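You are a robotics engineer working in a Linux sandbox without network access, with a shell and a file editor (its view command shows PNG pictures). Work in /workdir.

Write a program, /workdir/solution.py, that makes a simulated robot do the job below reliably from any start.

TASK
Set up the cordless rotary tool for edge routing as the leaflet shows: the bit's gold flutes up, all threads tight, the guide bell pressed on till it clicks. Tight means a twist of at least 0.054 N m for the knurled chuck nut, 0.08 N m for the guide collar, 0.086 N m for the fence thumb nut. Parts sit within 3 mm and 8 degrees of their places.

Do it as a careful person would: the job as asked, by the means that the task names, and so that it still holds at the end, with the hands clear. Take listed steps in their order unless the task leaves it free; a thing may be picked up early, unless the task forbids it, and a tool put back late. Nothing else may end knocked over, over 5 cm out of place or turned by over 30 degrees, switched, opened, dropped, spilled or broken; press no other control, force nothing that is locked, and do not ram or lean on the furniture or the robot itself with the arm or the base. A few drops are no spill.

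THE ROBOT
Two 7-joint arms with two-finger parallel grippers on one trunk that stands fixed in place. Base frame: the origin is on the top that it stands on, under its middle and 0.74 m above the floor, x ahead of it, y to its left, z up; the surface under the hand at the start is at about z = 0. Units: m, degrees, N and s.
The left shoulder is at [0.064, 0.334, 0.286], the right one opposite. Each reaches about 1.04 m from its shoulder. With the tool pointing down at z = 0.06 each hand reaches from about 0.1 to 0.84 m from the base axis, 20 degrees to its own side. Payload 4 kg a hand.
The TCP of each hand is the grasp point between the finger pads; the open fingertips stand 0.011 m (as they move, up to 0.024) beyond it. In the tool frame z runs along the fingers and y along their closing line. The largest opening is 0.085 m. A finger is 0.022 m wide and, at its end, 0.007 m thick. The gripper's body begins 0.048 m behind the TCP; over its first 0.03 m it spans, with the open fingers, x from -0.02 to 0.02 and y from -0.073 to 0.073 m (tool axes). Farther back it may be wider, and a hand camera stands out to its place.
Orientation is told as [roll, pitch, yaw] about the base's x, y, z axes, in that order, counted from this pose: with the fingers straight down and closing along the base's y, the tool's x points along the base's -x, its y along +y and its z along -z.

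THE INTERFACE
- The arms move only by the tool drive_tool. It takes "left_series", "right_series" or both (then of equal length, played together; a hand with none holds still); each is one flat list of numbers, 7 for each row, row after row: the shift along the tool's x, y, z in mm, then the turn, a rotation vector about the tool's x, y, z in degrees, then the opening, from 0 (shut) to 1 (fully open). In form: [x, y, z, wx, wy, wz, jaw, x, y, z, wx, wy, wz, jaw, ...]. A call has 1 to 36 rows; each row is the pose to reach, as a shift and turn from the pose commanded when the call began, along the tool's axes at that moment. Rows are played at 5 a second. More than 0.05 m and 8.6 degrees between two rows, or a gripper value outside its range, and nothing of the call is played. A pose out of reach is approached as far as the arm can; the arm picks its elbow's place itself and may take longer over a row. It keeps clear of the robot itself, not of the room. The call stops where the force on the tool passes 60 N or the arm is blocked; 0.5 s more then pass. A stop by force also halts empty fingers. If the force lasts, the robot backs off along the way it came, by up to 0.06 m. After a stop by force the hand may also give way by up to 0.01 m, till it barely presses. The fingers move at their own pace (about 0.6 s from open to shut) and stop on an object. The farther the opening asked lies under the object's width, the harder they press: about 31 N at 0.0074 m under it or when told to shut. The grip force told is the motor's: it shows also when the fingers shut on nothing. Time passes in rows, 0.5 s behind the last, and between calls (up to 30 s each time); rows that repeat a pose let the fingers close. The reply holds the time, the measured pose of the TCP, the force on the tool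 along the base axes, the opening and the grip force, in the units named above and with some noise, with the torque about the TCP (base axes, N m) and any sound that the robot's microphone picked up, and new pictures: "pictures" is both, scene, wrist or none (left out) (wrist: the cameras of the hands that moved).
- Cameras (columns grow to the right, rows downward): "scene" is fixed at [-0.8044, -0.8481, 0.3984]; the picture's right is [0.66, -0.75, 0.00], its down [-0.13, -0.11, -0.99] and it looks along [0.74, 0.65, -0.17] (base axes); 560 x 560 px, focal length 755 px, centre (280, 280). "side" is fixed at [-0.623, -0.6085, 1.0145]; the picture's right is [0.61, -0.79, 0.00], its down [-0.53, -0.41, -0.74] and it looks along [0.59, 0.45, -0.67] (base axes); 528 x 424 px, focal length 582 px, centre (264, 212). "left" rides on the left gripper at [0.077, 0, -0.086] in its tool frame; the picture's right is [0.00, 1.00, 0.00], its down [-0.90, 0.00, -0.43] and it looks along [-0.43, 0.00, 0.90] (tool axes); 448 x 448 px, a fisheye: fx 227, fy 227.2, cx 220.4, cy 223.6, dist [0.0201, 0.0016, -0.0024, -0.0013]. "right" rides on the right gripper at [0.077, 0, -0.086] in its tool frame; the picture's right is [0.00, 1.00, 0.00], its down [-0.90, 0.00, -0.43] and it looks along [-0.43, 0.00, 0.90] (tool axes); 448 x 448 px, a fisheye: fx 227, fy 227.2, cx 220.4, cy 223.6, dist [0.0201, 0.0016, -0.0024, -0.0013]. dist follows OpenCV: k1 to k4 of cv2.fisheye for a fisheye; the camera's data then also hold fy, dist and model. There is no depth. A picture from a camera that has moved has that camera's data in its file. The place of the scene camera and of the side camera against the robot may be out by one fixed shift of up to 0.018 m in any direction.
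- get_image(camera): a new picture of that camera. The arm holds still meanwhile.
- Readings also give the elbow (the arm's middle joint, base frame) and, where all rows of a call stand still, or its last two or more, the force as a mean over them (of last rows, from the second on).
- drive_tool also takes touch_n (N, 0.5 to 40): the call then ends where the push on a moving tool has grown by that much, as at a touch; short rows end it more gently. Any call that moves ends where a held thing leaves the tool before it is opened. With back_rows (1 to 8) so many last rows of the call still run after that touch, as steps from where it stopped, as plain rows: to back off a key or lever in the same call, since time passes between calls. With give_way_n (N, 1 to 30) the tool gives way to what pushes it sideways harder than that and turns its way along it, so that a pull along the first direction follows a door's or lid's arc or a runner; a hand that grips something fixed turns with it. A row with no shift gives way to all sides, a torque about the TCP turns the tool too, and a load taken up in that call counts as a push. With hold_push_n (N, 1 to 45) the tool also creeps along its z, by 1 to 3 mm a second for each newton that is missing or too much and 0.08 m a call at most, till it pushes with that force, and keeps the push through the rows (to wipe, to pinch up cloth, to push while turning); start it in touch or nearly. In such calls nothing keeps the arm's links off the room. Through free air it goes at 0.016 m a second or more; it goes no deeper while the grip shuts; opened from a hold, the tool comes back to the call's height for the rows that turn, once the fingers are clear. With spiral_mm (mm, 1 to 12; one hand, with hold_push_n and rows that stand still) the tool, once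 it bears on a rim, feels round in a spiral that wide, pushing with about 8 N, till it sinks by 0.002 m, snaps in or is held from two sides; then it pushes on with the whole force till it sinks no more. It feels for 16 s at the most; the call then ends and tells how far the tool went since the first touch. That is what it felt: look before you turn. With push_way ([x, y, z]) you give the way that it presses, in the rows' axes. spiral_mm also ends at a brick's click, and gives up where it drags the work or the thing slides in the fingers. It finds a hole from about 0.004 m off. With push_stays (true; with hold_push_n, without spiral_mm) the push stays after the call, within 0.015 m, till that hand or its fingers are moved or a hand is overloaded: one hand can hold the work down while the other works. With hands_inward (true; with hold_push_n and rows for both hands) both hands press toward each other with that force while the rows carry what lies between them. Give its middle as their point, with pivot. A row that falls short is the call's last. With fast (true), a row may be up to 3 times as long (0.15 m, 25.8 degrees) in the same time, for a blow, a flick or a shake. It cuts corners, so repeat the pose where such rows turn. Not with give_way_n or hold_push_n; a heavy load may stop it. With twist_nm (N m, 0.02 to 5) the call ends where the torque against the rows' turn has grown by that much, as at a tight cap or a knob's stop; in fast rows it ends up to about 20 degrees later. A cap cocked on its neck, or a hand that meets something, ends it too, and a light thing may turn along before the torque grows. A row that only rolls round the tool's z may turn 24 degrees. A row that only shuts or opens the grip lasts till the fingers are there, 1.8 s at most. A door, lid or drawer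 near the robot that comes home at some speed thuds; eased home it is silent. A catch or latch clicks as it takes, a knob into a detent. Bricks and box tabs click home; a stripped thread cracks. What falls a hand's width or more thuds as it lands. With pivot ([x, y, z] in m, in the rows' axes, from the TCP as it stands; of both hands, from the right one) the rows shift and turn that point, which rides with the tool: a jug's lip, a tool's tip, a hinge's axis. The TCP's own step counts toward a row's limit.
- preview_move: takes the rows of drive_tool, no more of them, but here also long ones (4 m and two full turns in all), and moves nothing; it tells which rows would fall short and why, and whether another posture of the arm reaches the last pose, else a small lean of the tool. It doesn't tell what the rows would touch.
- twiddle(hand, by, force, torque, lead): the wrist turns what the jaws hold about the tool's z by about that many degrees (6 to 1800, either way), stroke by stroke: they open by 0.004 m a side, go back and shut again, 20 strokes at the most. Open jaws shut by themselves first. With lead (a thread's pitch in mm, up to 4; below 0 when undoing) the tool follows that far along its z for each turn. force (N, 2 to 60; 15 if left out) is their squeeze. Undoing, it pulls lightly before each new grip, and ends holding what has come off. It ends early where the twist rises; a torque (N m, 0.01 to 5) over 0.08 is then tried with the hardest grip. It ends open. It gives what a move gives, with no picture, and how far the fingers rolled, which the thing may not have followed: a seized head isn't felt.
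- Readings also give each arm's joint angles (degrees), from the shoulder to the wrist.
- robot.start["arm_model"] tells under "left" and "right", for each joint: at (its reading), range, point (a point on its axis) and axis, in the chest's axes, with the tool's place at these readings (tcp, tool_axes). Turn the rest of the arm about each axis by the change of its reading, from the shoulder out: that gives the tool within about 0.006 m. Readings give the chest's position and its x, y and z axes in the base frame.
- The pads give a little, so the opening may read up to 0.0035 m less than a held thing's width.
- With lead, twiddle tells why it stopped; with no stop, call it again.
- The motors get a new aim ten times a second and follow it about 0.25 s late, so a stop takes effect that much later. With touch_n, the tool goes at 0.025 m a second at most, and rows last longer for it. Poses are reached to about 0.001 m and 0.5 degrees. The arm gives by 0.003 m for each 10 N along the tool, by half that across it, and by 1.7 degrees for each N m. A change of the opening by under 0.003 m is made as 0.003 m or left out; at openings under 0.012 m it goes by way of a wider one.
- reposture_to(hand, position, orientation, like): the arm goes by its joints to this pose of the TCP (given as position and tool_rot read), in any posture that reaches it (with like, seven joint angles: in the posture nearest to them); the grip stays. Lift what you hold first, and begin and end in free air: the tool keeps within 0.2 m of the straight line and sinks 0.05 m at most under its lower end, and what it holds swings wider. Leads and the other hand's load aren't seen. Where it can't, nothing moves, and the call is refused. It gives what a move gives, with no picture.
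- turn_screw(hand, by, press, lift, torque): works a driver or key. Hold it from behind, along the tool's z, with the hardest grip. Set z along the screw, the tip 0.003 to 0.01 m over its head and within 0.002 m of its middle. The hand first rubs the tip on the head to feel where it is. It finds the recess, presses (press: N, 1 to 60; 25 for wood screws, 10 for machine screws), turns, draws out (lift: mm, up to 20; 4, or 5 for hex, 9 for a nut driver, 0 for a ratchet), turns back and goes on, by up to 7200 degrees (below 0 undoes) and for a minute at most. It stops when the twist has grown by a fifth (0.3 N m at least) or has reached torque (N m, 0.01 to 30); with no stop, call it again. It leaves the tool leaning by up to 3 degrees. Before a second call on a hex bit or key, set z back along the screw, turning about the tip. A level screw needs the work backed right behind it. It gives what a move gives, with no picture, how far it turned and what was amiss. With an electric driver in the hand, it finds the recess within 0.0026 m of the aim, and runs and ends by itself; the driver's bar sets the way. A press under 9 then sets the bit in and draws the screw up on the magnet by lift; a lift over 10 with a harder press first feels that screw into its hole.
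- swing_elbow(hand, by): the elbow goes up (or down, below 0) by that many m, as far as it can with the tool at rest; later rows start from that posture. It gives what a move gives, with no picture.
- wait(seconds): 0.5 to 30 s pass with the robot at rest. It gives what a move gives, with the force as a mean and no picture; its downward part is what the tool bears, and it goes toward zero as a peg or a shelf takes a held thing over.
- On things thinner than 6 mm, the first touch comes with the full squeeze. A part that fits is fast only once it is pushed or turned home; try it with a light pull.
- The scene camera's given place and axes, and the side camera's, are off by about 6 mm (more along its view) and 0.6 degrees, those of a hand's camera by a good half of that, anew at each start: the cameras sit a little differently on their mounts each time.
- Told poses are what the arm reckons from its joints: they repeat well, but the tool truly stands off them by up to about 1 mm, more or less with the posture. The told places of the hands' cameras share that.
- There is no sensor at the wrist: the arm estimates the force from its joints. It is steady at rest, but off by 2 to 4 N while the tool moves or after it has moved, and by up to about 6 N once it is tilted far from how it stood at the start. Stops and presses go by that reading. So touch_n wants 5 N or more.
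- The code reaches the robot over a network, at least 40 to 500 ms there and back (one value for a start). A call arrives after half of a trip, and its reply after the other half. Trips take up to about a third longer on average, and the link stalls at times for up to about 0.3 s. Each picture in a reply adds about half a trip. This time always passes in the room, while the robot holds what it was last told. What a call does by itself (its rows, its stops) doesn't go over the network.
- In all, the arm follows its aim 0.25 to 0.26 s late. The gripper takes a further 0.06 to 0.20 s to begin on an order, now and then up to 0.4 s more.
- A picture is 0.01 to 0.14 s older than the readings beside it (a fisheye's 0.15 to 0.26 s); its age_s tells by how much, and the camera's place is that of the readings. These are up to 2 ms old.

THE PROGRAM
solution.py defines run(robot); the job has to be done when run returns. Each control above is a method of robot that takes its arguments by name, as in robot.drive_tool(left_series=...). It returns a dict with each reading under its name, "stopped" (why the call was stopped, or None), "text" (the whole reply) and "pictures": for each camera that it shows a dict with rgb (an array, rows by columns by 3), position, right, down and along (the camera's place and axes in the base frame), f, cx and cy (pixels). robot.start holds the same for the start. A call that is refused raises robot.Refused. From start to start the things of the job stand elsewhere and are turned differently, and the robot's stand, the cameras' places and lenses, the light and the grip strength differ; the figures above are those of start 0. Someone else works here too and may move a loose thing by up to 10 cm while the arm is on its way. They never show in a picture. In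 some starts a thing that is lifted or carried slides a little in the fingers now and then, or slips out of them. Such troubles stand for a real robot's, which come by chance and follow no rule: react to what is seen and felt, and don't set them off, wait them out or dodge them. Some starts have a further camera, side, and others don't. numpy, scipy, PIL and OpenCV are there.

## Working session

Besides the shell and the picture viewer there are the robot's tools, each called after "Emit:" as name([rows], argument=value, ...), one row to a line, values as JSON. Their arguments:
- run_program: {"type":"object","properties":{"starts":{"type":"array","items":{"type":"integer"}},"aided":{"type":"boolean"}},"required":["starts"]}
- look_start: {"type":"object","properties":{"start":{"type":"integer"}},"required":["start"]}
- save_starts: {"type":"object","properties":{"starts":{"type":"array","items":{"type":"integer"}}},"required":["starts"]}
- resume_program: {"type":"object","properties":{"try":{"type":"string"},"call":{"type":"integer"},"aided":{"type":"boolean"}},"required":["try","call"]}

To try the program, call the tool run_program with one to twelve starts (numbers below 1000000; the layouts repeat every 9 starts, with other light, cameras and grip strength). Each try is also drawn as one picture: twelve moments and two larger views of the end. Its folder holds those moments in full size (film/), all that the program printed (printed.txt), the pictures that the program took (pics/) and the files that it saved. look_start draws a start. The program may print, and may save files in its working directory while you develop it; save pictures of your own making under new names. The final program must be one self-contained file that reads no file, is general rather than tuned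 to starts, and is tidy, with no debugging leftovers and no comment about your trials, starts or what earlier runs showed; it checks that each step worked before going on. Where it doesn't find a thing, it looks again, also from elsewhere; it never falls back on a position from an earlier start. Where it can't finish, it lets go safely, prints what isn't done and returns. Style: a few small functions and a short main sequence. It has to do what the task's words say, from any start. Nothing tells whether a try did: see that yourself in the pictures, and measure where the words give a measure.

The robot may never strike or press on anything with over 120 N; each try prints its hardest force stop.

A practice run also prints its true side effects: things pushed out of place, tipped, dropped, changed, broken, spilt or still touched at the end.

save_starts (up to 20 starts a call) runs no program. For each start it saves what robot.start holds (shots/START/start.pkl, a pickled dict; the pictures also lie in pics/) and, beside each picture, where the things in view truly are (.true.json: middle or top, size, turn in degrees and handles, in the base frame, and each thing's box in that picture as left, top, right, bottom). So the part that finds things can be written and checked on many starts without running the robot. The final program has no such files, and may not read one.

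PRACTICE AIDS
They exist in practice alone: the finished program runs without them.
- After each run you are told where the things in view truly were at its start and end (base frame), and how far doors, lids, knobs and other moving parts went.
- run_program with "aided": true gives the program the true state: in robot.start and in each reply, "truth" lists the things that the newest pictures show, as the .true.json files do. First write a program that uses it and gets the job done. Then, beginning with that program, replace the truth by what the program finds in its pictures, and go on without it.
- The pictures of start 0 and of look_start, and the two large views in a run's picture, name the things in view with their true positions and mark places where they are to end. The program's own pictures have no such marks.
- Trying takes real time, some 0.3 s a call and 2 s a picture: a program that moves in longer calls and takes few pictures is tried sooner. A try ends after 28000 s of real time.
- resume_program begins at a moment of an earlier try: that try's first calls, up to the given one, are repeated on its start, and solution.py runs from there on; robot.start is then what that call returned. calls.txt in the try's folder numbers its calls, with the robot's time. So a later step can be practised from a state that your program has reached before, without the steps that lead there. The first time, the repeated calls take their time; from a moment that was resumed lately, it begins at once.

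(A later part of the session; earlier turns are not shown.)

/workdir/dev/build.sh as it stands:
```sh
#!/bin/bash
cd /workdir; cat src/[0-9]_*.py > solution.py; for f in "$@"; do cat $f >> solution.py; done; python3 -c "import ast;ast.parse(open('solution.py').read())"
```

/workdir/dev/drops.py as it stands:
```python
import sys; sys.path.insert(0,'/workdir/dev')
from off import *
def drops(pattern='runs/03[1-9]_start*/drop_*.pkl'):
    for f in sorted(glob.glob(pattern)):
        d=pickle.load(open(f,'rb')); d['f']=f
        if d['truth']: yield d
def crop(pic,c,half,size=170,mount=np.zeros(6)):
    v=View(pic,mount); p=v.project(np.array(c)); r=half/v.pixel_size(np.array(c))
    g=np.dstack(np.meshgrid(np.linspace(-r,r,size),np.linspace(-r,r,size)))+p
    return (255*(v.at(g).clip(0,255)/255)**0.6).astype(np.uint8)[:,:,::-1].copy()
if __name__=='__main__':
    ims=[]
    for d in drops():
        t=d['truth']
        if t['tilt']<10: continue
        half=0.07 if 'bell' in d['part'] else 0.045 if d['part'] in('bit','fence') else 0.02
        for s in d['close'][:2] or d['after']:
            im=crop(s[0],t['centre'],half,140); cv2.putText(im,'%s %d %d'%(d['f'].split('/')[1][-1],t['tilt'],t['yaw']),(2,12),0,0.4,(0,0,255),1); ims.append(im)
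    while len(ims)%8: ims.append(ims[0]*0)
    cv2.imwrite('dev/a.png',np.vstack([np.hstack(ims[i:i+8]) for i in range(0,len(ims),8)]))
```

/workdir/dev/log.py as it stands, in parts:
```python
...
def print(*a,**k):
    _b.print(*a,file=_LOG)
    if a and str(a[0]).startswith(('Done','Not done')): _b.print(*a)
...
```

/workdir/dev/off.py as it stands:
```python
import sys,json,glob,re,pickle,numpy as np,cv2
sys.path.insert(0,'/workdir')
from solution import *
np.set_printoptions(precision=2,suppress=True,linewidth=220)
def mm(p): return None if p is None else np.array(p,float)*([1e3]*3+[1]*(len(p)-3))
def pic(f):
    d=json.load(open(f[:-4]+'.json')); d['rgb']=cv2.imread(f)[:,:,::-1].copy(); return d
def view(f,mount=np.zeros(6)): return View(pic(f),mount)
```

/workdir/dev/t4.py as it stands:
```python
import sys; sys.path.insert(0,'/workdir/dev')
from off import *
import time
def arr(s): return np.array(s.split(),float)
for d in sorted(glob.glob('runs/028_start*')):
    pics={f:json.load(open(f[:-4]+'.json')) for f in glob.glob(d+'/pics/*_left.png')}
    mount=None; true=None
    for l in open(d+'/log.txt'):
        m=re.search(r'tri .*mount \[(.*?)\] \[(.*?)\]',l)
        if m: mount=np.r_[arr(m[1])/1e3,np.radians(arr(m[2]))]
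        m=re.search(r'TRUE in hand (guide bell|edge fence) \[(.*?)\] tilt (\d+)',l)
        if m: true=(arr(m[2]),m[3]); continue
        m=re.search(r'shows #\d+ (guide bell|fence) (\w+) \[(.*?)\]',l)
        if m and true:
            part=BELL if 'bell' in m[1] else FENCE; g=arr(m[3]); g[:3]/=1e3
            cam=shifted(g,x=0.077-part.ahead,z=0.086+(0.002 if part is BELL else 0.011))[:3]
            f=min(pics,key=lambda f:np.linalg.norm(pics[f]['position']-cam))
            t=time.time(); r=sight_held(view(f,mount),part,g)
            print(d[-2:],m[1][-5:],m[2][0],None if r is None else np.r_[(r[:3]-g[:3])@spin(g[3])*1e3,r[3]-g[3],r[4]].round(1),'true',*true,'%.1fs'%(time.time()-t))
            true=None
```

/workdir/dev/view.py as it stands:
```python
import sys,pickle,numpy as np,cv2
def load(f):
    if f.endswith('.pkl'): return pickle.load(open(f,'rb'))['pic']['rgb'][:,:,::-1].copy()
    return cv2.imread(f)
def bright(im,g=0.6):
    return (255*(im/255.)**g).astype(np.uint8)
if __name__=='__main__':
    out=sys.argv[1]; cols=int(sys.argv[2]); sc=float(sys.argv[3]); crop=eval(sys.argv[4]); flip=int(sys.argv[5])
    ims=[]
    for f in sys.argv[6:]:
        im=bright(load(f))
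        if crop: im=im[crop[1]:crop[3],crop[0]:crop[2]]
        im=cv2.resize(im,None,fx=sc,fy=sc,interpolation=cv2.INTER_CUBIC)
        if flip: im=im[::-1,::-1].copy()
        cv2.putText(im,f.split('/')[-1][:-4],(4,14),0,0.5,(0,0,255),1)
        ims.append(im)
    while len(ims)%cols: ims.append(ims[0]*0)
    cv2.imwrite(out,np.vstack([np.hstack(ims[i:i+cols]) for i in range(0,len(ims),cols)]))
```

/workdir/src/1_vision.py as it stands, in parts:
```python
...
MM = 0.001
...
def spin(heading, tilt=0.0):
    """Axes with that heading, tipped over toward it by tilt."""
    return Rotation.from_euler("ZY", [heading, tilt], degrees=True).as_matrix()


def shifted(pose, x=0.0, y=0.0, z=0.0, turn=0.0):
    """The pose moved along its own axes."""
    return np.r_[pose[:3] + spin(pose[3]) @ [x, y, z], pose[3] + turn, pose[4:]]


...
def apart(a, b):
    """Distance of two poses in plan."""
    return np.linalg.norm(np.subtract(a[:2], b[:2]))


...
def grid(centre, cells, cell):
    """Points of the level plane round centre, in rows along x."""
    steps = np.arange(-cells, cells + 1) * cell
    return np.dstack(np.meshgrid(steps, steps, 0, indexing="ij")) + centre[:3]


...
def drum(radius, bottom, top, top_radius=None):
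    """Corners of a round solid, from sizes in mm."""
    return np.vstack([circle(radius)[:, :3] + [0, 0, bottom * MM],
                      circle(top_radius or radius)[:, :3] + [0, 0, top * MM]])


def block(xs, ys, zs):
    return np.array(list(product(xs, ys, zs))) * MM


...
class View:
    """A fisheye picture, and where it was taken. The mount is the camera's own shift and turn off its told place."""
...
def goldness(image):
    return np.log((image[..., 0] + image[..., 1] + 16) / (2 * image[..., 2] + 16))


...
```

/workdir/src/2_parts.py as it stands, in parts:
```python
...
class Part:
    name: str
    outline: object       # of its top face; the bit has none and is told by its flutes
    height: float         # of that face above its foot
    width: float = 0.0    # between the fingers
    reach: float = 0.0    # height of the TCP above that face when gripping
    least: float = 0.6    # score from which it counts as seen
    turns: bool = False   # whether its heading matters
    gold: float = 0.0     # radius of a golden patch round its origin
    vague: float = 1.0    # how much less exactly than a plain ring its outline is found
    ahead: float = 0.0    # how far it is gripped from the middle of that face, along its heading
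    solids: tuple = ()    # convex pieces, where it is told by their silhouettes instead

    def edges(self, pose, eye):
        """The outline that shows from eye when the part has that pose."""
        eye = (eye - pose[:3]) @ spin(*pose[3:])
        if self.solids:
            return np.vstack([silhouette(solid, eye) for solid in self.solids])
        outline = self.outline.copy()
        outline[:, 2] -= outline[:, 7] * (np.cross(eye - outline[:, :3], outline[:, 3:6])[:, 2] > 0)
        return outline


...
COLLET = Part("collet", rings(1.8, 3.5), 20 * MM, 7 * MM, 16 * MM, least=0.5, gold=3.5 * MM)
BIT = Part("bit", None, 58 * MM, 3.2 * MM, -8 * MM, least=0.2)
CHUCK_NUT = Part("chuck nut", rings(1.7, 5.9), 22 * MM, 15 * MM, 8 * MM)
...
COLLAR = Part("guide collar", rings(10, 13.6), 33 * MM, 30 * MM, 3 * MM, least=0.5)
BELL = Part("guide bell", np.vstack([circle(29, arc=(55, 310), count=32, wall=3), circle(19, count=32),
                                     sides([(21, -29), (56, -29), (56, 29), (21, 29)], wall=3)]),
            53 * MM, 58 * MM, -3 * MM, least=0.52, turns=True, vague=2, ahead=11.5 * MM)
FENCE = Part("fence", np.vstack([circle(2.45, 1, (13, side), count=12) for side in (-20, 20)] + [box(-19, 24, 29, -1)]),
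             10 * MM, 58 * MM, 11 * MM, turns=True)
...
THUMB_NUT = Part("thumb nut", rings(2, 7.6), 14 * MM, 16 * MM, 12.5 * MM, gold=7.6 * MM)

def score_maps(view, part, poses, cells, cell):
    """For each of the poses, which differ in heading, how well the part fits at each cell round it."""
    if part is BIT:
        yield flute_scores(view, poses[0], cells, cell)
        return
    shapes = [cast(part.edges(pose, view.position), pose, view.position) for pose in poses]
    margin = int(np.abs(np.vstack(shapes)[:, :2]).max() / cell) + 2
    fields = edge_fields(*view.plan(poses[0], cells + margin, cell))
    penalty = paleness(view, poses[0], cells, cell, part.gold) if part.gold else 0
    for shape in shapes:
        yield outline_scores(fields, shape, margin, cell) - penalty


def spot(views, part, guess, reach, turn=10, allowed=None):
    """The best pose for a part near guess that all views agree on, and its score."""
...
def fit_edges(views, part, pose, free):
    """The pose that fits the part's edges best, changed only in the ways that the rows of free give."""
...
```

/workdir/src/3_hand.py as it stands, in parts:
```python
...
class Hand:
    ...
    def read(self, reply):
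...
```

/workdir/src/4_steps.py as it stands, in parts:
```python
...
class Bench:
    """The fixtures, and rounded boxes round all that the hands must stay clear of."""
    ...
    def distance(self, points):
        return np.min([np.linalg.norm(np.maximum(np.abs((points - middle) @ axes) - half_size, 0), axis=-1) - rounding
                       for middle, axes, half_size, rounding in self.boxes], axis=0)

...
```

```bash
cd /workdir && grep "spot.* bit " runs/028_start*/log.txt runs/031*/log.txt| awk '$NF<0.295' | cut -c1-120 | tail -22 | awk '$NF>0.16'; python3 - <<'E'
import sys; sys.path.insert(0,'dev')
from off import *
out=[]
for d,g in (('runs/028_start24',[123.46,-48.42,283.51,-90]),('runs/028_start37',[125.68,-49.18,283.55,-90]),('runs/028_start42',[125,-50,283.55,-90])):
    pics={f:json.load(open(f[:-4]+'.json')) for f in glob.glob(d+'/pics/*_left.png')}
    g=np.array(g,float); g[:3]/=1e3
    cam=shifted(g,x=0.077-BELL.ahead,z=0.088)[:3]
    fs=sorted(pics,key=lambda f:np.linalg.norm(pics[f]['position']-cam))[:2]; print(fs,[mm(pics[f]['position']-cam) for f in fs]); out.append(fs[0])
    print(spot([view(fs[0])],BELL,g,0.008,turn=0),spot([view(fs[0])],BELL,g,0.008))
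import os; os.system('python3 dev/view.py dev/a.png 3 1.0 "(40,0,400,360)" 0 '+' '.join(out))
E
```

```text
runs/028_start37/log.txt:    spot #113 bit 2 [156.68 129.29  70.   180.  ] 0.21
runs/028_start38/log.txt:    spot #123 bit 2 [156.03 128.65  70.   180.  ] 0.26
runs/028_start40/log.txt:    spot #172 bit 2 [264.16  22.34  70.   180.  ] 0.17
runs/028_start40/log.txt:    spot #205 bit 2 [288.49  24.82  70.   180.  ] 0.18
runs/028_start40/log.txt:    spot #232 bit 2 [287.09  24.73  70.   180.  ] 0.17
runs/028_start40/log.txt:    spot #252 bit 2 [289.56  24.87  70.   180.  ] 0.18
runs/028_start40/log.txt:    spot #272 bit 2 [288.91  24.95  70.   180.  ] 0.17
runs/028_start42/log.txt:    spot #121 bit 2 [154.8  130.27  70.   180.  ] 0.26
runs/031_start0/log.txt:    spot #133 bit 2 [154.77 129.7   70.   180.  ] 0.29
['runs/028_start24/pics/331_left.png', 'runs/028_start24/pics/369_left.png'] [array([ -0.36, -12.08,   6.79]), array([ -0.66, -23.28,  -0.21])]
(array([  0.12,  -0.06,   0.28, -90.  ]), np.float32(0.18600431)) (array([   0.12,   -0.06,    0.28, -100.  ]), np.float32(0.21682045))
['runs/028_start37/pics/334_left.png', 'runs/028_start37/pics/370_left.png'] [array([ -0.18, -11.62,   6.65]), array([  0.42, -22.82,   0.05])]
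(array([  0.13,  -0.06,   0.28, -90.  ]), np.float32(0.1904828)) (array([  0.13,  -0.06,   0.28, -91.  ]), np.float32(0.17841434))
['runs/028_start42/pics/347_left.png', 'runs/028_start42/pics/385_left.png'] [array([  1.4 , -12.1 ,   8.15]), array([  1.7 , -22.7 ,   3.75])]
(array([  0.12,  -0.06,   0.28, -90.  ]), np.float32(0.19123843)) (array([  0.12,  -0.06,   0.28, -91.  ]), np.float32(0.20541716))
```

View /workdir/dev/a.png

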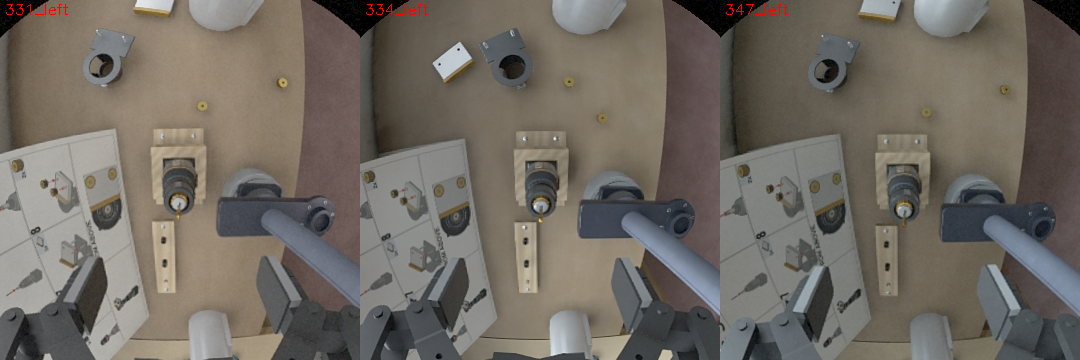

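```bash
cd /workdir && sed -i 's/least=0.2)/least=0.15)/' src/2_parts.py && dev/build.sh && sed -i 's/0.077-part.ahead/0.077+part.ahead/' dev/t4.py && python3 dev/t4.py | grep bell
```

```text
20  bell T [ 0.2  0.1  0.8 -0.5  0.8] true [ 1.93  0.78 19.7 ] 0 0.2s
20  bell T [ 0.2  0.5  0.7 -1.2  0.9] true [ 1.93  0.32 18.8 ] 0 0.2s
21  bell T [-0.1 -0.2  0.6  0.   0.3] true [ 1.7   0.02 20.4 ] 0 0.2s
21  bell T [-0.5 -0.   0.6  3.1 -0.2] true [ 2.11  0.68 20.3 ] 0 0.2s
22  bell T [-0.5 -0.1 -0.1 -0.2  0.4] true [ 1.47  0.31 20.1 ] 0 0.2s
22  bell T [-0.6 -0.5 -0.   0.2 -0.2] true [ 1.23  0.6  20.7 ] 0 0.2s
24  bell T [-0.8 -0.2 -0.1 -0.   0.4] true [ 2.   -0.11 19.1 ] 0 0.2s
24  bell F [ -1.9  -0.4 -10.2  -0.2  -9. ] true [ 3.86  0.33 26.11] 9 0.2s
25  bell T [-0.1 -0.5  0.6 -0.1  0.5] true [ 1.79 -0.5  21.6 ] 0 0.2s
25  bell T [-0.9 -0.3  0.  -0.3 -0.3] true [ 1.75  0.12 21.31] 0 0.2s
35  bell T [-0.6  0.3 -0.7  0.   1.2] true [ 3.18 -0.48 21.7 ] 0 0.2s
35  bell T [-1.1 -0.  -0.6  0.  -0.1] true [ 2.92 -0.38 22.01] 0 0.2s
37  bell T [-2.   0.4 -1.7 -0.4  0.1] true [ 1.95  0.22 19.1 ] 0 0.2s
37  bell F [-2.5  0.5 -4.5  0.3 -2.9] true [ 2.24 -0.26 21.6 ] 2 0.2s
38  bell T [ 1.   1.   1.6 -0.1  0.2] true [ 1.02 -0.06 20.7 ] 0 0.2s
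38  bell T [ 0.8  0.9  1.1 -0.3  0.6] true [ 1.72 -0.61 21.31] 0 0.2s
39  bell T [-1.4  0.5 -1.3  0.6  0.5] true [ 2.31 -0.32 22.21] 0 0.2s
39  bell T [-1.7  0.3 -1.7  0.2  0.7] true [ 1.96  0.18 21.9 ] 0 0.2s
41  bell T [-1.1 -0.2 -0.8  0.1 -0.2] true [ 2.05 -0.14 21.31] 0 0.2s
41  bell T [-1.2 -0.6 -1.2  0.   0. ] true [ 1.44 -0.47 22.2 ] 0 0.2s
42  bell T [-0.2  0.   0.1  0.   0.5] true [ 2.37  0.39 21.41] 0 0.2s
42  bell T [-1.6  0.  -1.   0.1  0.2] true [ 2.29  0.51 20.41] 0 0.2s
```

```bash
cd /workdir && python3 - <<'E'
import sys; sys.path.insert(0,'dev')
from drops import *
ims=[]
def plan(v,c,half,n=130):
    im=v.plan(np.array(c),n,half/n)[0]; im=(255*(im.clip(0,255)/255)**0.6).astype(np.uint8)[:,:,::-1].copy()
    st=5 if half<0.03 else 10
    for k in range(-10,11):
        p=int(round(n+k*st*1e-3/half*n)); im[p:p+1,::6]=(255,0,0); im[::6,p:p+1]=(255,0,0)
    return im
for d in drops():
    t=d['truth']; k=(d['f'].split('/')[1][-1],d['part'])
    if k in [('0','chuck nut'),('3','thumb nut'),('8','collet'),('6','chuck nut')]:
        for s in d['close']: ims.append(plan(View(s[0],d['mount']),t['centre'],0.015)); print(k,t)
fs=sorted(glob.glob('runs/028_start24/pics/*_left.png'),key=lambda f:int(f.split('/')[-1].split('_')[0]))
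for f in fs[-6:-2]: ims.append(plan(view(f),[.208,-.252,.026],0.06)); print(f,pic(f)['position'])
cv2.imwrite('dev/a.png',np.vstack([np.hstack(ims[i:i+4]) for i in range(0,len(ims),4)]))
E
```

```text
('0', 'chuck nut') {'name': 'knurled chuck nut', 'centre': [0.106, 0.082, 0.007], 'size': [0.015, 0.015, 0.022], 'yaw': 0.0, 'tilt': 90, 'foot_top_z': [-0.003, 0.017]}
('0', 'chuck nut') {'name': 'knurled chuck nut', 'centre': [0.106, 0.082, 0.007], 'size': [0.015, 0.015, 0.022], 'yaw': 0.0, 'tilt': 90, 'foot_top_z': [-0.003, 0.017]}
('3', 'thumb nut') {'name': 'fence thumb nut', 'centre': [0.074, -0.088, 0.007], 'size': [0.016, 0.016, 0.014], 'yaw': 9.0, 'tilt': 90, 'foot_top_z': [-0.003, 0.018]}
('3', 'thumb nut') {'name': 'fence thumb nut', 'centre': [0.074, -0.088, 0.007], 'size': [0.016, 0.016, 0.014], 'yaw': 9.0, 'tilt': 90, 'foot_top_z': [-0.003, 0.018]}
('6', 'chuck nut') {'name': 'knurled chuck nut', 'centre': [0.143, 0.106, 0.019], 'size': [0.015, 0.015, 0.022], 'yaw': -47.0, 'tilt': 90, 'foot_top_z': [0.009, 0.029]}
('6', 'chuck nut') {'name': 'knurled chuck nut', 'centre': [0.143, 0.106, 0.019], 'size': [0.015, 0.015, 0.022], 'yaw': -47.0, 'tilt': 90, 'foot_top_z': [0.009, 0.029]}
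('8', 'collet') {'name': 'collet', 'centre': [0.163, 0.052, 0.015], 'size': [0.007, 0.007, 0.02], 'yaw': -93.0, 'tilt': 90, 'foot_top_z': [0.011, 0.02]}
('8', 'collet') {'name': 'collet', 'centre': [0.163, 0.052, 0.015], 'size': [0.007, 0.007, 0.02], 'yaw': -93.0, 'tilt': 90, 'foot_top_z': [0.011, 0.02]}
runs/028_start24/pics/478_left.png [0.2584, -0.2874, 0.3756]
runs/028_start24/pics/481_left.png [0.2598, -0.3474, 0.3757]
runs/028_start24/pics/485_left.png [0.0897, -0.2071, 0.3758]
runs/028_start24/pics/488_left.png [0.2001, -0.2069, 0.3759]
```

View /workdir/dev/a.png

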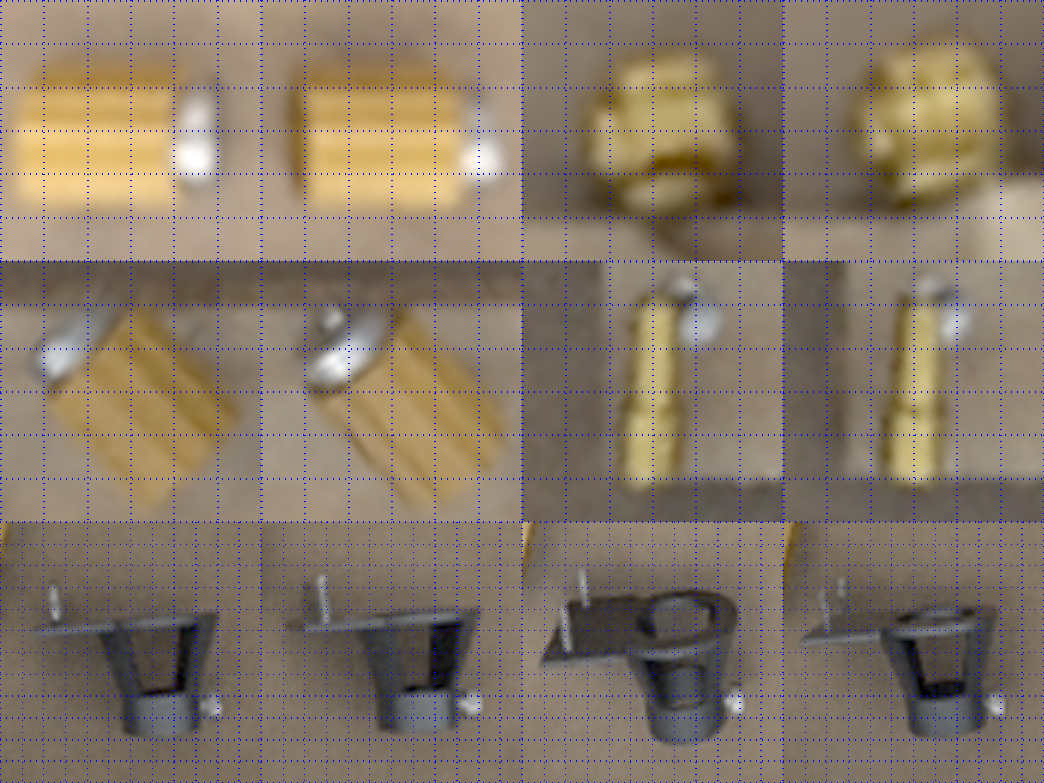

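```bash
cd /workdir && python3 - <<'E'
p='src/2_parts.py'; s=open(p).read()
s=s.replace('''    solids: tuple = ()    # convex pieces, where it is told by their silhouettes instead
''','''    solids: tuple = ()    # convex pieces, where it is told by their silhouettes instead
    tilt: float = 0.0     # how far it has fallen over toward its heading
    lies: float = 0.0     # height of its origin above the top when it has
''')
s=s.replace('''

def score_maps(''','''

def lying(part, tilt, lies, height, solids, **changes):
    """A part on its side, with a new origin on its axis at height above its foot. Sizes in mm."""
    return replace(part, **{"turns": True, "least": 0.45, "reach": 0, **changes}, tilt=tilt, lies=lies * MM,
                   height=height * MM, solids=tuple(solid - [0, 0, height * MM] for solid in solids))


BELL_SOLIDS = (np.vstack([drum(29, 50, 53), block((21, 56), (-29, 29), (50, 53))]), drum(18, 17, 50, 25), drum(18, 0, 17))
FALLEN = {
    COLLET: [lying(COLLET, 90, 3.3, 15, (drum(3.5, 12, 20), drum(2.7, 0, 12)))],
    BIT: [lying(BIT, 90, 1.6, 46, (drum(1.6, 34, 58), drum(1.6, 0, 34)), gold=1.6 * MM, reach=4 * MM)],
    CHUCK_NUT: [lying(CHUCK_NUT, 90, 7.3, 9, (drum(7.5, 0, 17), drum(6.2, 17, 22)), gold=7 * MM)],
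    COLLAR: [lying(COLLAR, 90, 15.5, 19, (drum(15, 4, 33), drum(16.5, 0, 4)))],
    BELL: [replace(BELL, tilt=52, lies=47.6 * MM)]
    + [lying(BELL, 78, 19.5, 8, [(solid + [5.5 * MM, 0, 0]) @ spin(side) for solid in BELL_SOLIDS],
             width=47 * MM, ahead=-15 * MM) for side in (-90, 90)],
    FENCE: [],
    THUMB_NUT: [lying(THUMB_NUT, 90, 7.8, 9, (drum(8, 4, 14), drum(4.5, 0, 4)))]}


def score_maps(''')
open(p,'w').write(s)
E
dev/build.sh; cat > dev/t5.py <<'E'
import sys; sys.path.insert(0,'/workdir/dev')
from drops import *
import time
P={p.name:p for p in FALLEN}
for d in drops():
    t=d['truth']; part=P[d['part']]
    if part is FENCE or (len(sys.argv)>1 and d['part'].split()[-1] not in sys.argv[1:]): continue
    bench=Bench.__new__(Bench); bench.__dict__.update(d['bench'])
    views=[View(s[0],d['mount']) for s in d['after']]; c=np.array(t['centre'])
    x,y,_=np.mean([v.position for v in views],0); t0=time.time(); finds=[]
    allowed=lambda p:bench.distance(p)>4*MM
    for i,v in enumerate(FALLEN[part]):
        for level in ((0,) if part is BELL or part is COLLAR else (0,0.011)):
            for dx,dy in product(np.arange(-.16,.17,.08),repeat=2) if part is BELL else [(0,0)]:
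                pose,sc=spot(views,v,np.r_[x+dx,y+dy,level+v.lies,0,v.tilt],0.04 if part is BELL else 0.2,180,allowed); finds.append((sc,i,pose))
    finds.sort(key=lambda f:-f[0]); sc,i,pose=finds[0]; v=FALLEN[part][i]
    up=max((spot(views,part,np.r_[x,y,l+part.height,0],0.2,180,allowed) for l in ((0,.012) if part in(COLLET,BIT,CHUCK_NUT) else (0,))),key=lambda f:f[1])
    mid=pose[:3]+spin(*pose[3:])@[0,0,part.height/2-v.height]
    print(d['f'].split('/')[1][-1],d['part'][-6:],'tilt',t['tilt'],'| fallen %.2f v%d off %.0f z %.0f h %.0f | upright %.2f off %.0f'%(sc,i,apart(mid,c)*1e3,pose[2]*1e3,pose[3],up[1],apart(up[0],c)*1e3),'%.0fs'%(time.time()-t0),flush=True)
E
(python3 dev/t5.py collet bit > /tmp/o1 &  python3 dev/t5.py nut collar bell > /tmp/o2; wait); cat /tmp/o1 /tmp/o2 | sort -k2,2 -k4,4n
```

```text
Still running in the background as job /tmp/bash_jobs.1000/d632bb20f8ce (pid 5968).
```

```bash
cat /tmp/o1 /tmp/o2 | sort -k2,2 -k4,4n; top -bn1 | head -12
```

```text
8 bit tilt 82 | fallen 0.57 v0 off 2 z 13 h -54 | upright 0.15 off 88 13s
2 bit tilt 90 | fallen 0.53 v0 off 16 z 2 h -93 | upright 0.15 off 96 13s
3 bit tilt 90 | fallen 0.71 v0 off 84 z 2 h 90 | upright 0.18 off 40 12s
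5 bit tilt 90 | fallen 0.60 v0 off 2 z 2 h -36 | upright 0.13 off 87 13s
6 bit tilt 90 | fallen 0.56 v0 off 0 z 2 h -24 | upright 0.18 off 31 13s
1 bit tilt 101 | fallen 0.48 v0 off 3 z 2 h -15 | upright 0.12 off 106 13s
4 bit tilt 101 | fallen 0.72 v0 off 145 z 2 h 90 | upright 0.14 off 98 13s
0 bit tilt 102 | fallen 0.58 v0 off 167 z 2 h -90 | upright 0.12 off 66 12s
0 ck nut tilt 90 | fallen 0.37 v0 off 2 z 7 h 93 | upright 0.84 off 68 24s
2 ck nut tilt 0 | fallen 0.34 v0 off 26 z 7 h 0 | upright 0.94 off 1 26s
3 ck nut tilt 0 | fallen 0.37 v0 off 160 z 7 h -177 | upright 0.89 off 1 25s
4 ck nut tilt 90 | fallen 0.42 v0 off 120 z 18 h 177 | upright 0.67 off 122 24s
5 ck nut tilt 90 | fallen 0.40 v0 off 5 z 18 h -159 | upright 0.71 off 25 23s
6 ck nut tilt 90 | fallen 0.37 v0 off 163 z 18 h -180 | upright 0.66 off 27 23s
0 collar tilt 0 | fallen 0.50 v0 off 78 z 16 h 0 | upright 0.81 off 0 10s
1 collar tilt 0 | fallen 0.44 v0 off 131 z 16 h 177 | upright 0.79 off 2 10s
2 collar tilt 0 | fallen 0.45 v0 off 176 z 16 h -180 | upright 0.76 off 1 12s
3 collar tilt 0 | fallen 0.50 v0 off 95 z 16 h -3 | upright 0.88 off 1 12s
4 collar tilt 0 | fallen 0.52 v0 off 177 z 16 h 0 | upright 0.81 off 0 11s
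5 collar tilt 0 | fallen 0.50 v0 off 118 z 16 h 0 | upright 0.87 off 1 12s
6 collar tilt 0 | fallen 0.51 v0 off 208 z 16 h -180 | upright 0.79 off 1 12s
0 collet tilt 0 | fallen 0.26 v0 off 5 z 14 h 171 | upright 0.73 off 2 25s
1 collet tilt 0 | fallen 0.27 v0 off 9 z 14 h 171 | upright 0.65 off 3 25s
3 collet tilt 0 | fallen 0.29 v0 off 6 z 14 h 168 | upright 0.76 off 1 23s
2 collet tilt 90 | fallen 0.23 v0 off 2 z 3 h -3 | upright 0.39 off 102 25s
8 collet tilt 90 | fallen 0.32 v0 off 10 z 14 h -93 | upright 0.34 off 5 24s
1 e bell tilt 165 | fallen 0.41 v0 off 150 z 48 h 87 | upright 0.37 off 213 86s
2 e bell tilt 78 | fallen 0.51 v0 off 201 z 48 h 105 | upright 0.32 off 206 82s
1 mb nut tilt 0 | fallen 0.37 v0 off 3 z 8 h 153 | upright 0.92 off 84 23s
2 mb nut tilt 0 | fallen 0.37 v0 off 224 z 8 h 102 | upright 0.91 off 0 25s
3 mb nut tilt 90 | fallen 0.40 v0 off 280 z 8 h -93 | upright 0.93 off 118 25s
4 mb nut tilt 0 | fallen 0.41 v0 off 217 z 8 h 87 | upright 0.58 off 70 23s
5 mb nut tilt 0 | fallen 0.37 v0 off 274 z 8 h 96 | upright 0.83 off 3 23s
6 mb nut tilt 0 | fallen 0.39 v0 off 238 z 19 h 75 | upright 0.91 off 2 23s
top - 08:42:04 up  4:23,  0 users,  load average: 1.00, 1.07, 0.92
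Tasks: 84 total, 2 running, 82 sleep, 0 d-sleep, 0 stopped, 0 zombie
%Cpu(s): 51.2 us,  0.0 sy,  0.0 ni, 48.8 id,  0.0 wa,  0.0 hi,  0.0 si,  0.0 st 
MiB Mem :   3984.7 total,   3351.2 free,    394.0 used,    464.3 buff/cache     
MiB Swap:      0.0 total,      0.0 free,      0.0 used.   3590.7 avail Mem 

  PID USER      PR  NI    VIRT    RES    SHR S  %CPU  %MEM     TIME+ COMMAND
 5977 agent     20   0  587148 119544  56288 R 103.9   2.9   9:59.87 python3.13
  439 root      20   0   20944  14764   5092 S   4.9   0.4   0:58.22 python3.13
    1 root      10 -10   65440  13376   9900 S   0.0   0.3   1:18.29 process_a+
    2 root      20   0       0      0      0 S   0.0   0.0   0:00.00 kthreadd
    3 root      20   0       0      0      0 S   0.0   0.0   0:00.00 pool_work+
```

```bash
cd /workdir && kill -- -$(cat /tmp/bash_jobs.1000/d632bb20f8ce/pid); cat > dev/t6.py <<'E'
import sys; sys.path.insert(0,'/workdir/dev')
from drops import *
def changes(before,after,centre,cells,cell):
    maps=[]
    for old,new in zip(before,after):
        (a,seen),(b,_)=(v.plan(centre,cells,cell) for v in (old,new))
        a,b=(cv2.GaussianBlur(np.dstack([np.log(im.mean(2)+16),goldness(im)*1.5]),(0,0),1.0) for im in (a,b))
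        k=np.ones((3,3))
        d=b-np.clip(b,cv2.erode(a,k),cv2.dilate(a,k))
        maps.append(cv2.GaussianBlur(np.linalg.norm(d,axis=2),(0,0),3)*seen)
    return np.min(maps,0)
if __name__=='__main__':
  ims=[]
  for d in drops():
    t=d['truth']; c=np.array(t['centre'])
    bench=Bench.__new__(Bench); bench.__dict__.update(d['bench'])
    B,A=([View(s[0],d['mount']) for s in d[k]] for k in('before','after'))
    ctr=np.r_[np.mean([v.position for v in A],0)[:2],0.008]; n=250
    m=changes(B,A,ctr,n,MM); pts=grid(ctr,n,MM); m*=bench.distance(pts)>3*MM
    show=cv2.resize((m/0.1*255).clip(0,255).astype(np.uint8),(220,220),interpolation=cv2.INTER_AREA)
    out=[]
    for i in range(4):
        k=np.unravel_index(m.argmax(),m.shape); p=pts[k]; r=0.05 if 'bell' in d['part'] else 0.03
        out.append('%s%.3f'%('T' if apart(p,c)<r*1.1 else 'O' if apart(p,d['origin'])<r*1.1 else '?',m[k])); m[np.linalg.norm(pts-p,axis=2)<r]=0
    if t['tilt']>10: print(d['f'].split('/')[1][-1],d['part'][-6:],t['tilt'],*out); ims.append(show)
  while len(ims)%5: ims.append(ims[0]*0)
  cv2.imwrite('dev/a.png',np.vstack([np.hstack(ims[i:i+5]) for i in range(0,len(ims),5)]))
E
python3 dev/t6.py
```

```text
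0 bit 102 T0.429 T0.212 O0.125 ?0.123
0 ck nut 90 T0.805 O0.391 ?0.080 T0.058
1 e bell 165 T1.156 O1.118 T0.996 O0.601
1 bit 101 T0.454 O0.066 T0.060 ?0.052
2 e bell 78 T1.331 O1.325 T0.884 T0.877
2 bit 90 T0.388 T0.222 ?0.093 ?0.092
2 collet 90 T0.394 O0.239 ?0.112 ?0.090
3 bit 90 T0.433 T0.196 O0.105 ?0.044
3 fence 171 ?1.137 O1.011 O0.938 ?0.856
3 mb nut 90 T0.805 O0.675 ?0.057 ?0.038
4 bit 101 T0.453 T0.205 O0.084 ?0.049
4 ck nut 90 T0.900 ?0.374 T0.072 ?0.069
5 bit 90 T0.445 T0.211 O0.080 ?0.041
5 fence 171 ?1.089 T0.864 O0.859 T0.760
5 ck nut 90 T0.702 O0.367 ?0.065 O0.062
6 bit 90 T0.401 T0.177 ?0.071 O0.066
6 ck nut 90 T0.839 O0.363 T0.090 ?0.083
8 e bell 78 O1.078 T0.721 ?0.519 ?0.248
8 bit 82 T0.359 T0.289 O0.086 ?0.065
8 collet 90 T0.401 T0.258 ?0.070 ?0.070
```

View /workdir/dev/a.png

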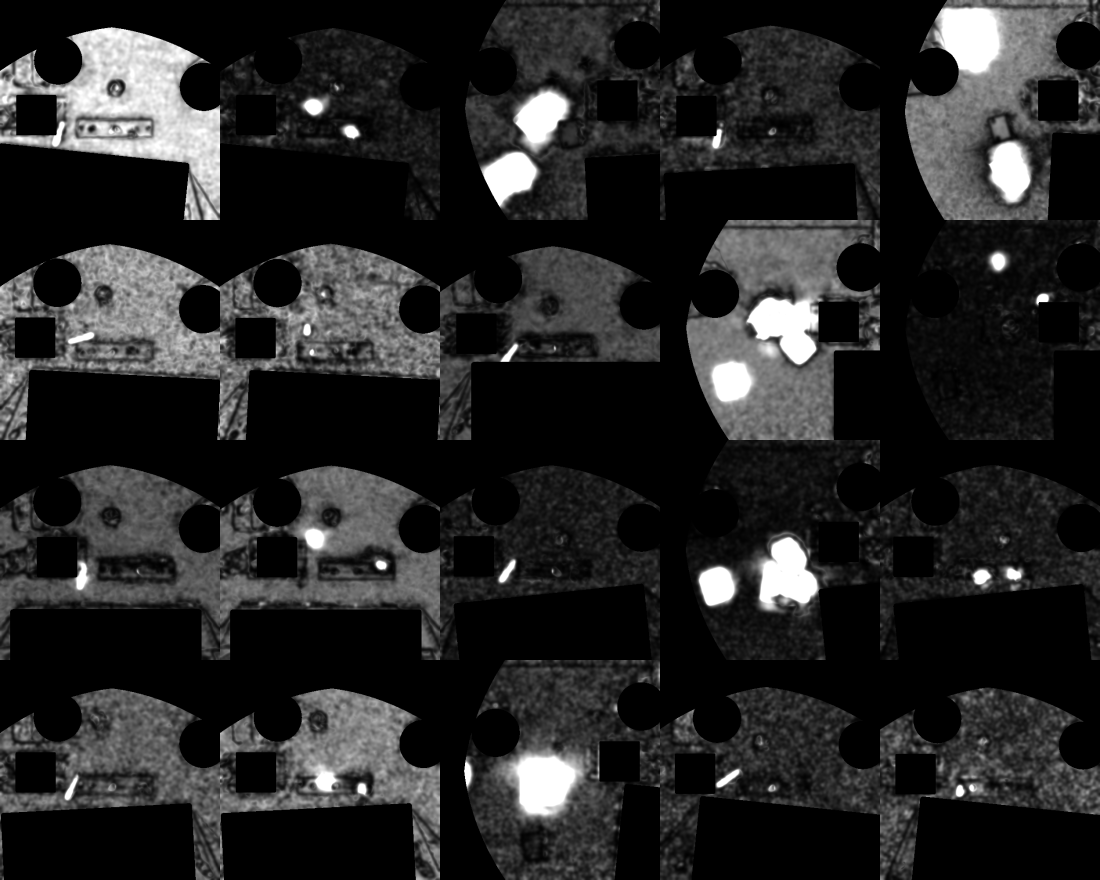

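```bash
cd /workdir && cat > dev/t7.py <<'E'
import sys; sys.path.insert(0,'/workdir/dev')
from drops import *
import time
P={p.name:p for p in FALLEN}
for d in drops():
    t=d['truth']; part=P[d['part']]
    if not d['close'] or part is FENCE or (len(sys.argv)>1 and d['part'].split()[-1] not in sys.argv[1:]): continue
    if t['tilt']<10 and d['f'].split('/')[1][-1] not in '01238': continue
    views=[View(s[0],d['mount']) for s in d['close']]; c=np.array(t['centre']); t0=time.time(); finds=[]
    reach=0.012+part.height/2
    for i,v in enumerate(FALLEN[part]):
        for level in (0,0.006,0.012):
            pose,sc=spot(views,v,np.r_[c[:2],level+v.lies,0,v.tilt],reach,180); finds.append((sc,i,pose))
    finds.sort(key=lambda f:-f[0]); sc,i,pose=finds[0]; v=FALLEN[part][i]
    flip=spot(views,v,shifted(pose,turn=180),reach,30)[1]
    nog=spot(views,replace(v,gold=0),pose,3*MM,6)[1]
    up=max((spot(views,part,np.r_[c[:2],l+part.height,0],reach,180) for l in (0,.012)),key=lambda f:f[1])
    fit=fit_edges(views,v,pose,np.diag([MM,MM,MM,1,1])[:5 if part is BIT else 4])
    mid=fit[:3]+spin(*fit[3:])@[0,0,part.height/2-v.height]
    print(d['f'].split('/')[1][-1],d['part'][-6:],'tilt',t['tilt'],'yaw',t['yaw'],'| fallen %.2f (no gold %.2f flip %.2f) v%d z %.0f h %.0f fit'%(sc,nog,flip,i,pose[2]*1e3,pose[3]),((mid-c)*1e3).round(1),fit[3:].round(0),'| upright %.2f off %.0f'%(up[1],apart(up[0],c)*1e3),'%.0fs'%(time.time()-t0),flush=True)
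E
(python3 dev/t7.py collet bit collar > /tmp/o1 &  python3 dev/t7.py nut  bell > /tmp/o2; wait); cat /tmp/o1 /tmp/o2 | sort -k2,2 -k4,4n
```

```text
8 bit tilt 82 yaw -152.0 | fallen 0.55 (no gold 0.55 flip 0.30) v0 z 14 h -51 fit [ 0.1  0.6 -1.3] [-53.  78.] | upright 0.02 off 5 4s
2 bit tilt 90 yaw 16.0 | fallen 0.63 (no gold 0.65 flip 0.63) v0 z 8 h 105 fit [ 1.  -1.2 -4.2] [107.  88.] | upright 0.10 off 21 5s
3 bit tilt 90 yaw 54.0 | fallen 0.68 (no gold 0.68 flip 0.36) v0 z 2 h -36 fit [-2.1  1.1  1.2] [-36.  91.] | upright 0.19 off 52 4s
5 bit tilt 90 yaw -124.0 | fallen 0.64 (no gold 0.62 flip 0.34) v0 z 2 h -36 fit [-0.5 -0.   7.6] [-36. 100.] | upright 0.16 off 32 4s
6 bit tilt 90 yaw 64.0 | fallen 0.64 (no gold 0.64 flip 0.34) v0 z 2 h -27 fit [-0.1  0.8 -3. ] [-26.  92.] | upright 0.14 off 30 4s
1 bit tilt 101 yaw -113.0 | fallen 0.47 (no gold 0.48 flip 0.33) v0 z 14 h -18 fit [-1.9  3.1  4.4] [-17. 103.] | upright 0.07 off 34 4s
4 bit tilt 101 yaw -103.0 | fallen 0.59 (no gold 0.60 flip 0.32) v0 z 2 h -15 fit [-3.   1.2  3.6] [-14. 101.] | upright 0.09 off 40 5s
0 bit tilt 102 yaw -103.0 | fallen 0.58 (no gold 0.59 flip 0.37) v0 z 2 h -24 fit [-2.1  0.6  1.6] [-24. 100.] | upright 0.11 off 43 4s
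0 ck nut tilt 90 yaw 0.0 | fallen 0.37 (no gold 0.36 flip 0.23) v0 z 7 h 93 fit [ 0.7  0.1 -0.5] [87. 90.] | upright 0.41 off 7 4s
2 ck nut tilt 0 yaw -111.0 | fallen 0.27 (no gold 0.26 flip 0.15) v0 z 7 h -21 fit [  6.4  -6.5 -15. ] [-22.  90.] | upright 0.98 off 1 5s
3 ck nut tilt 0 yaw -98.0 | fallen 0.32 (no gold 0.32 flip 0.20) v0 z 7 h -27 fit [  4.5  -5.1 -20.6] [-30.  90.] | upright 0.98 off 1 5s
5 ck nut tilt 90 yaw -156.0 | fallen 0.41 (no gold 0.42 flip 0.23) v0 z 19 h 117 fit [0.8 0.6 0.8] [110.  90.] | upright 0.57 off 26 5s
6 ck nut tilt 90 yaw -47.0 | fallen 0.47 (no gold 0.48 flip 0.28) v0 z 19 h -135 fit [-0.2  0.4 -3.1] [-133.   90.] | upright 0.35 off 24 5s
0 collar tilt 0 yaw -66.0 | fallen 0.34 (no gold 0.33 flip 0.25) v0 z 16 h 45 fit [-1.1  0.1 -0.9] [47. 90.] | upright 0.89 off 1 6s
1 collar tilt 0 yaw -119.0 | fallen 0.32 (no gold 0.32 flip 0.30) v0 z 16 h -48 fit [ 2.3  5.2 -1.4] [-53.  90.] | upright 0.87 off 2 6s
0 collet tilt 0 yaw -90.0 | fallen 0.33 (no gold 0.32 flip 0.23) v0 z 15 h 138 fit [ 5.2 -5.5 -6.2] [137.  90.] | upright 0.69 off 1 5s
1 collet tilt 0 yaw -90.0 | fallen 0.24 (no gold 0.22 flip 0.17) v0 z 15 h 48 fit [-0.4 -2.7 -9.8] [47. 90.] | upright 0.71 off 2 5s
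3 collet tilt 0 yaw -90.0 | fallen 0.23 (no gold 0.22 flip 0.17) v0 z 15 h -135 fit [ 5.9  3.9 -5.8] [-140.   90.] | upright 0.77 off 1 4s
8 collet tilt 90 yaw -93.0 | fallen 0.42 (no gold 0.41 flip 0.38) v0 z 9 h -3 fit [ 1.3  0.3 -2.9] [-4. 90.] | upright 0.22 off 3 5s
1 mb nut tilt 0 yaw -123.0 | fallen 0.36 (no gold 0.36 flip 0.32) v0 z 14 h 96 fit [-0.5  0.   6.8] [90. 90.] | upright 0.87 off 1 4s
2 mb nut tilt 0 yaw -82.0 | fallen 0.41 (no gold 0.41 flip 0.38) v0 z 8 h 111 fit [0.5 0.8 4.3] [111.  90.] | upright 0.93 off 0 4s
3 mb nut tilt 90 yaw 9.0 | fallen 0.47 (no gold 0.49 flip 0.37) v0 z 14 h -168 fit [-0.3  0.6  4.3] [-172.   90.] | upright 0.45 off 3 2s
8 mb nut tilt 0 yaw -114.0 | fallen 0.38 (no gold 0.39 flip 0.35) v0 z 8 h 96 fit [ 0.3 -0.8 -0.2] [95. 90.] | upright 0.92 off 0 4s
```

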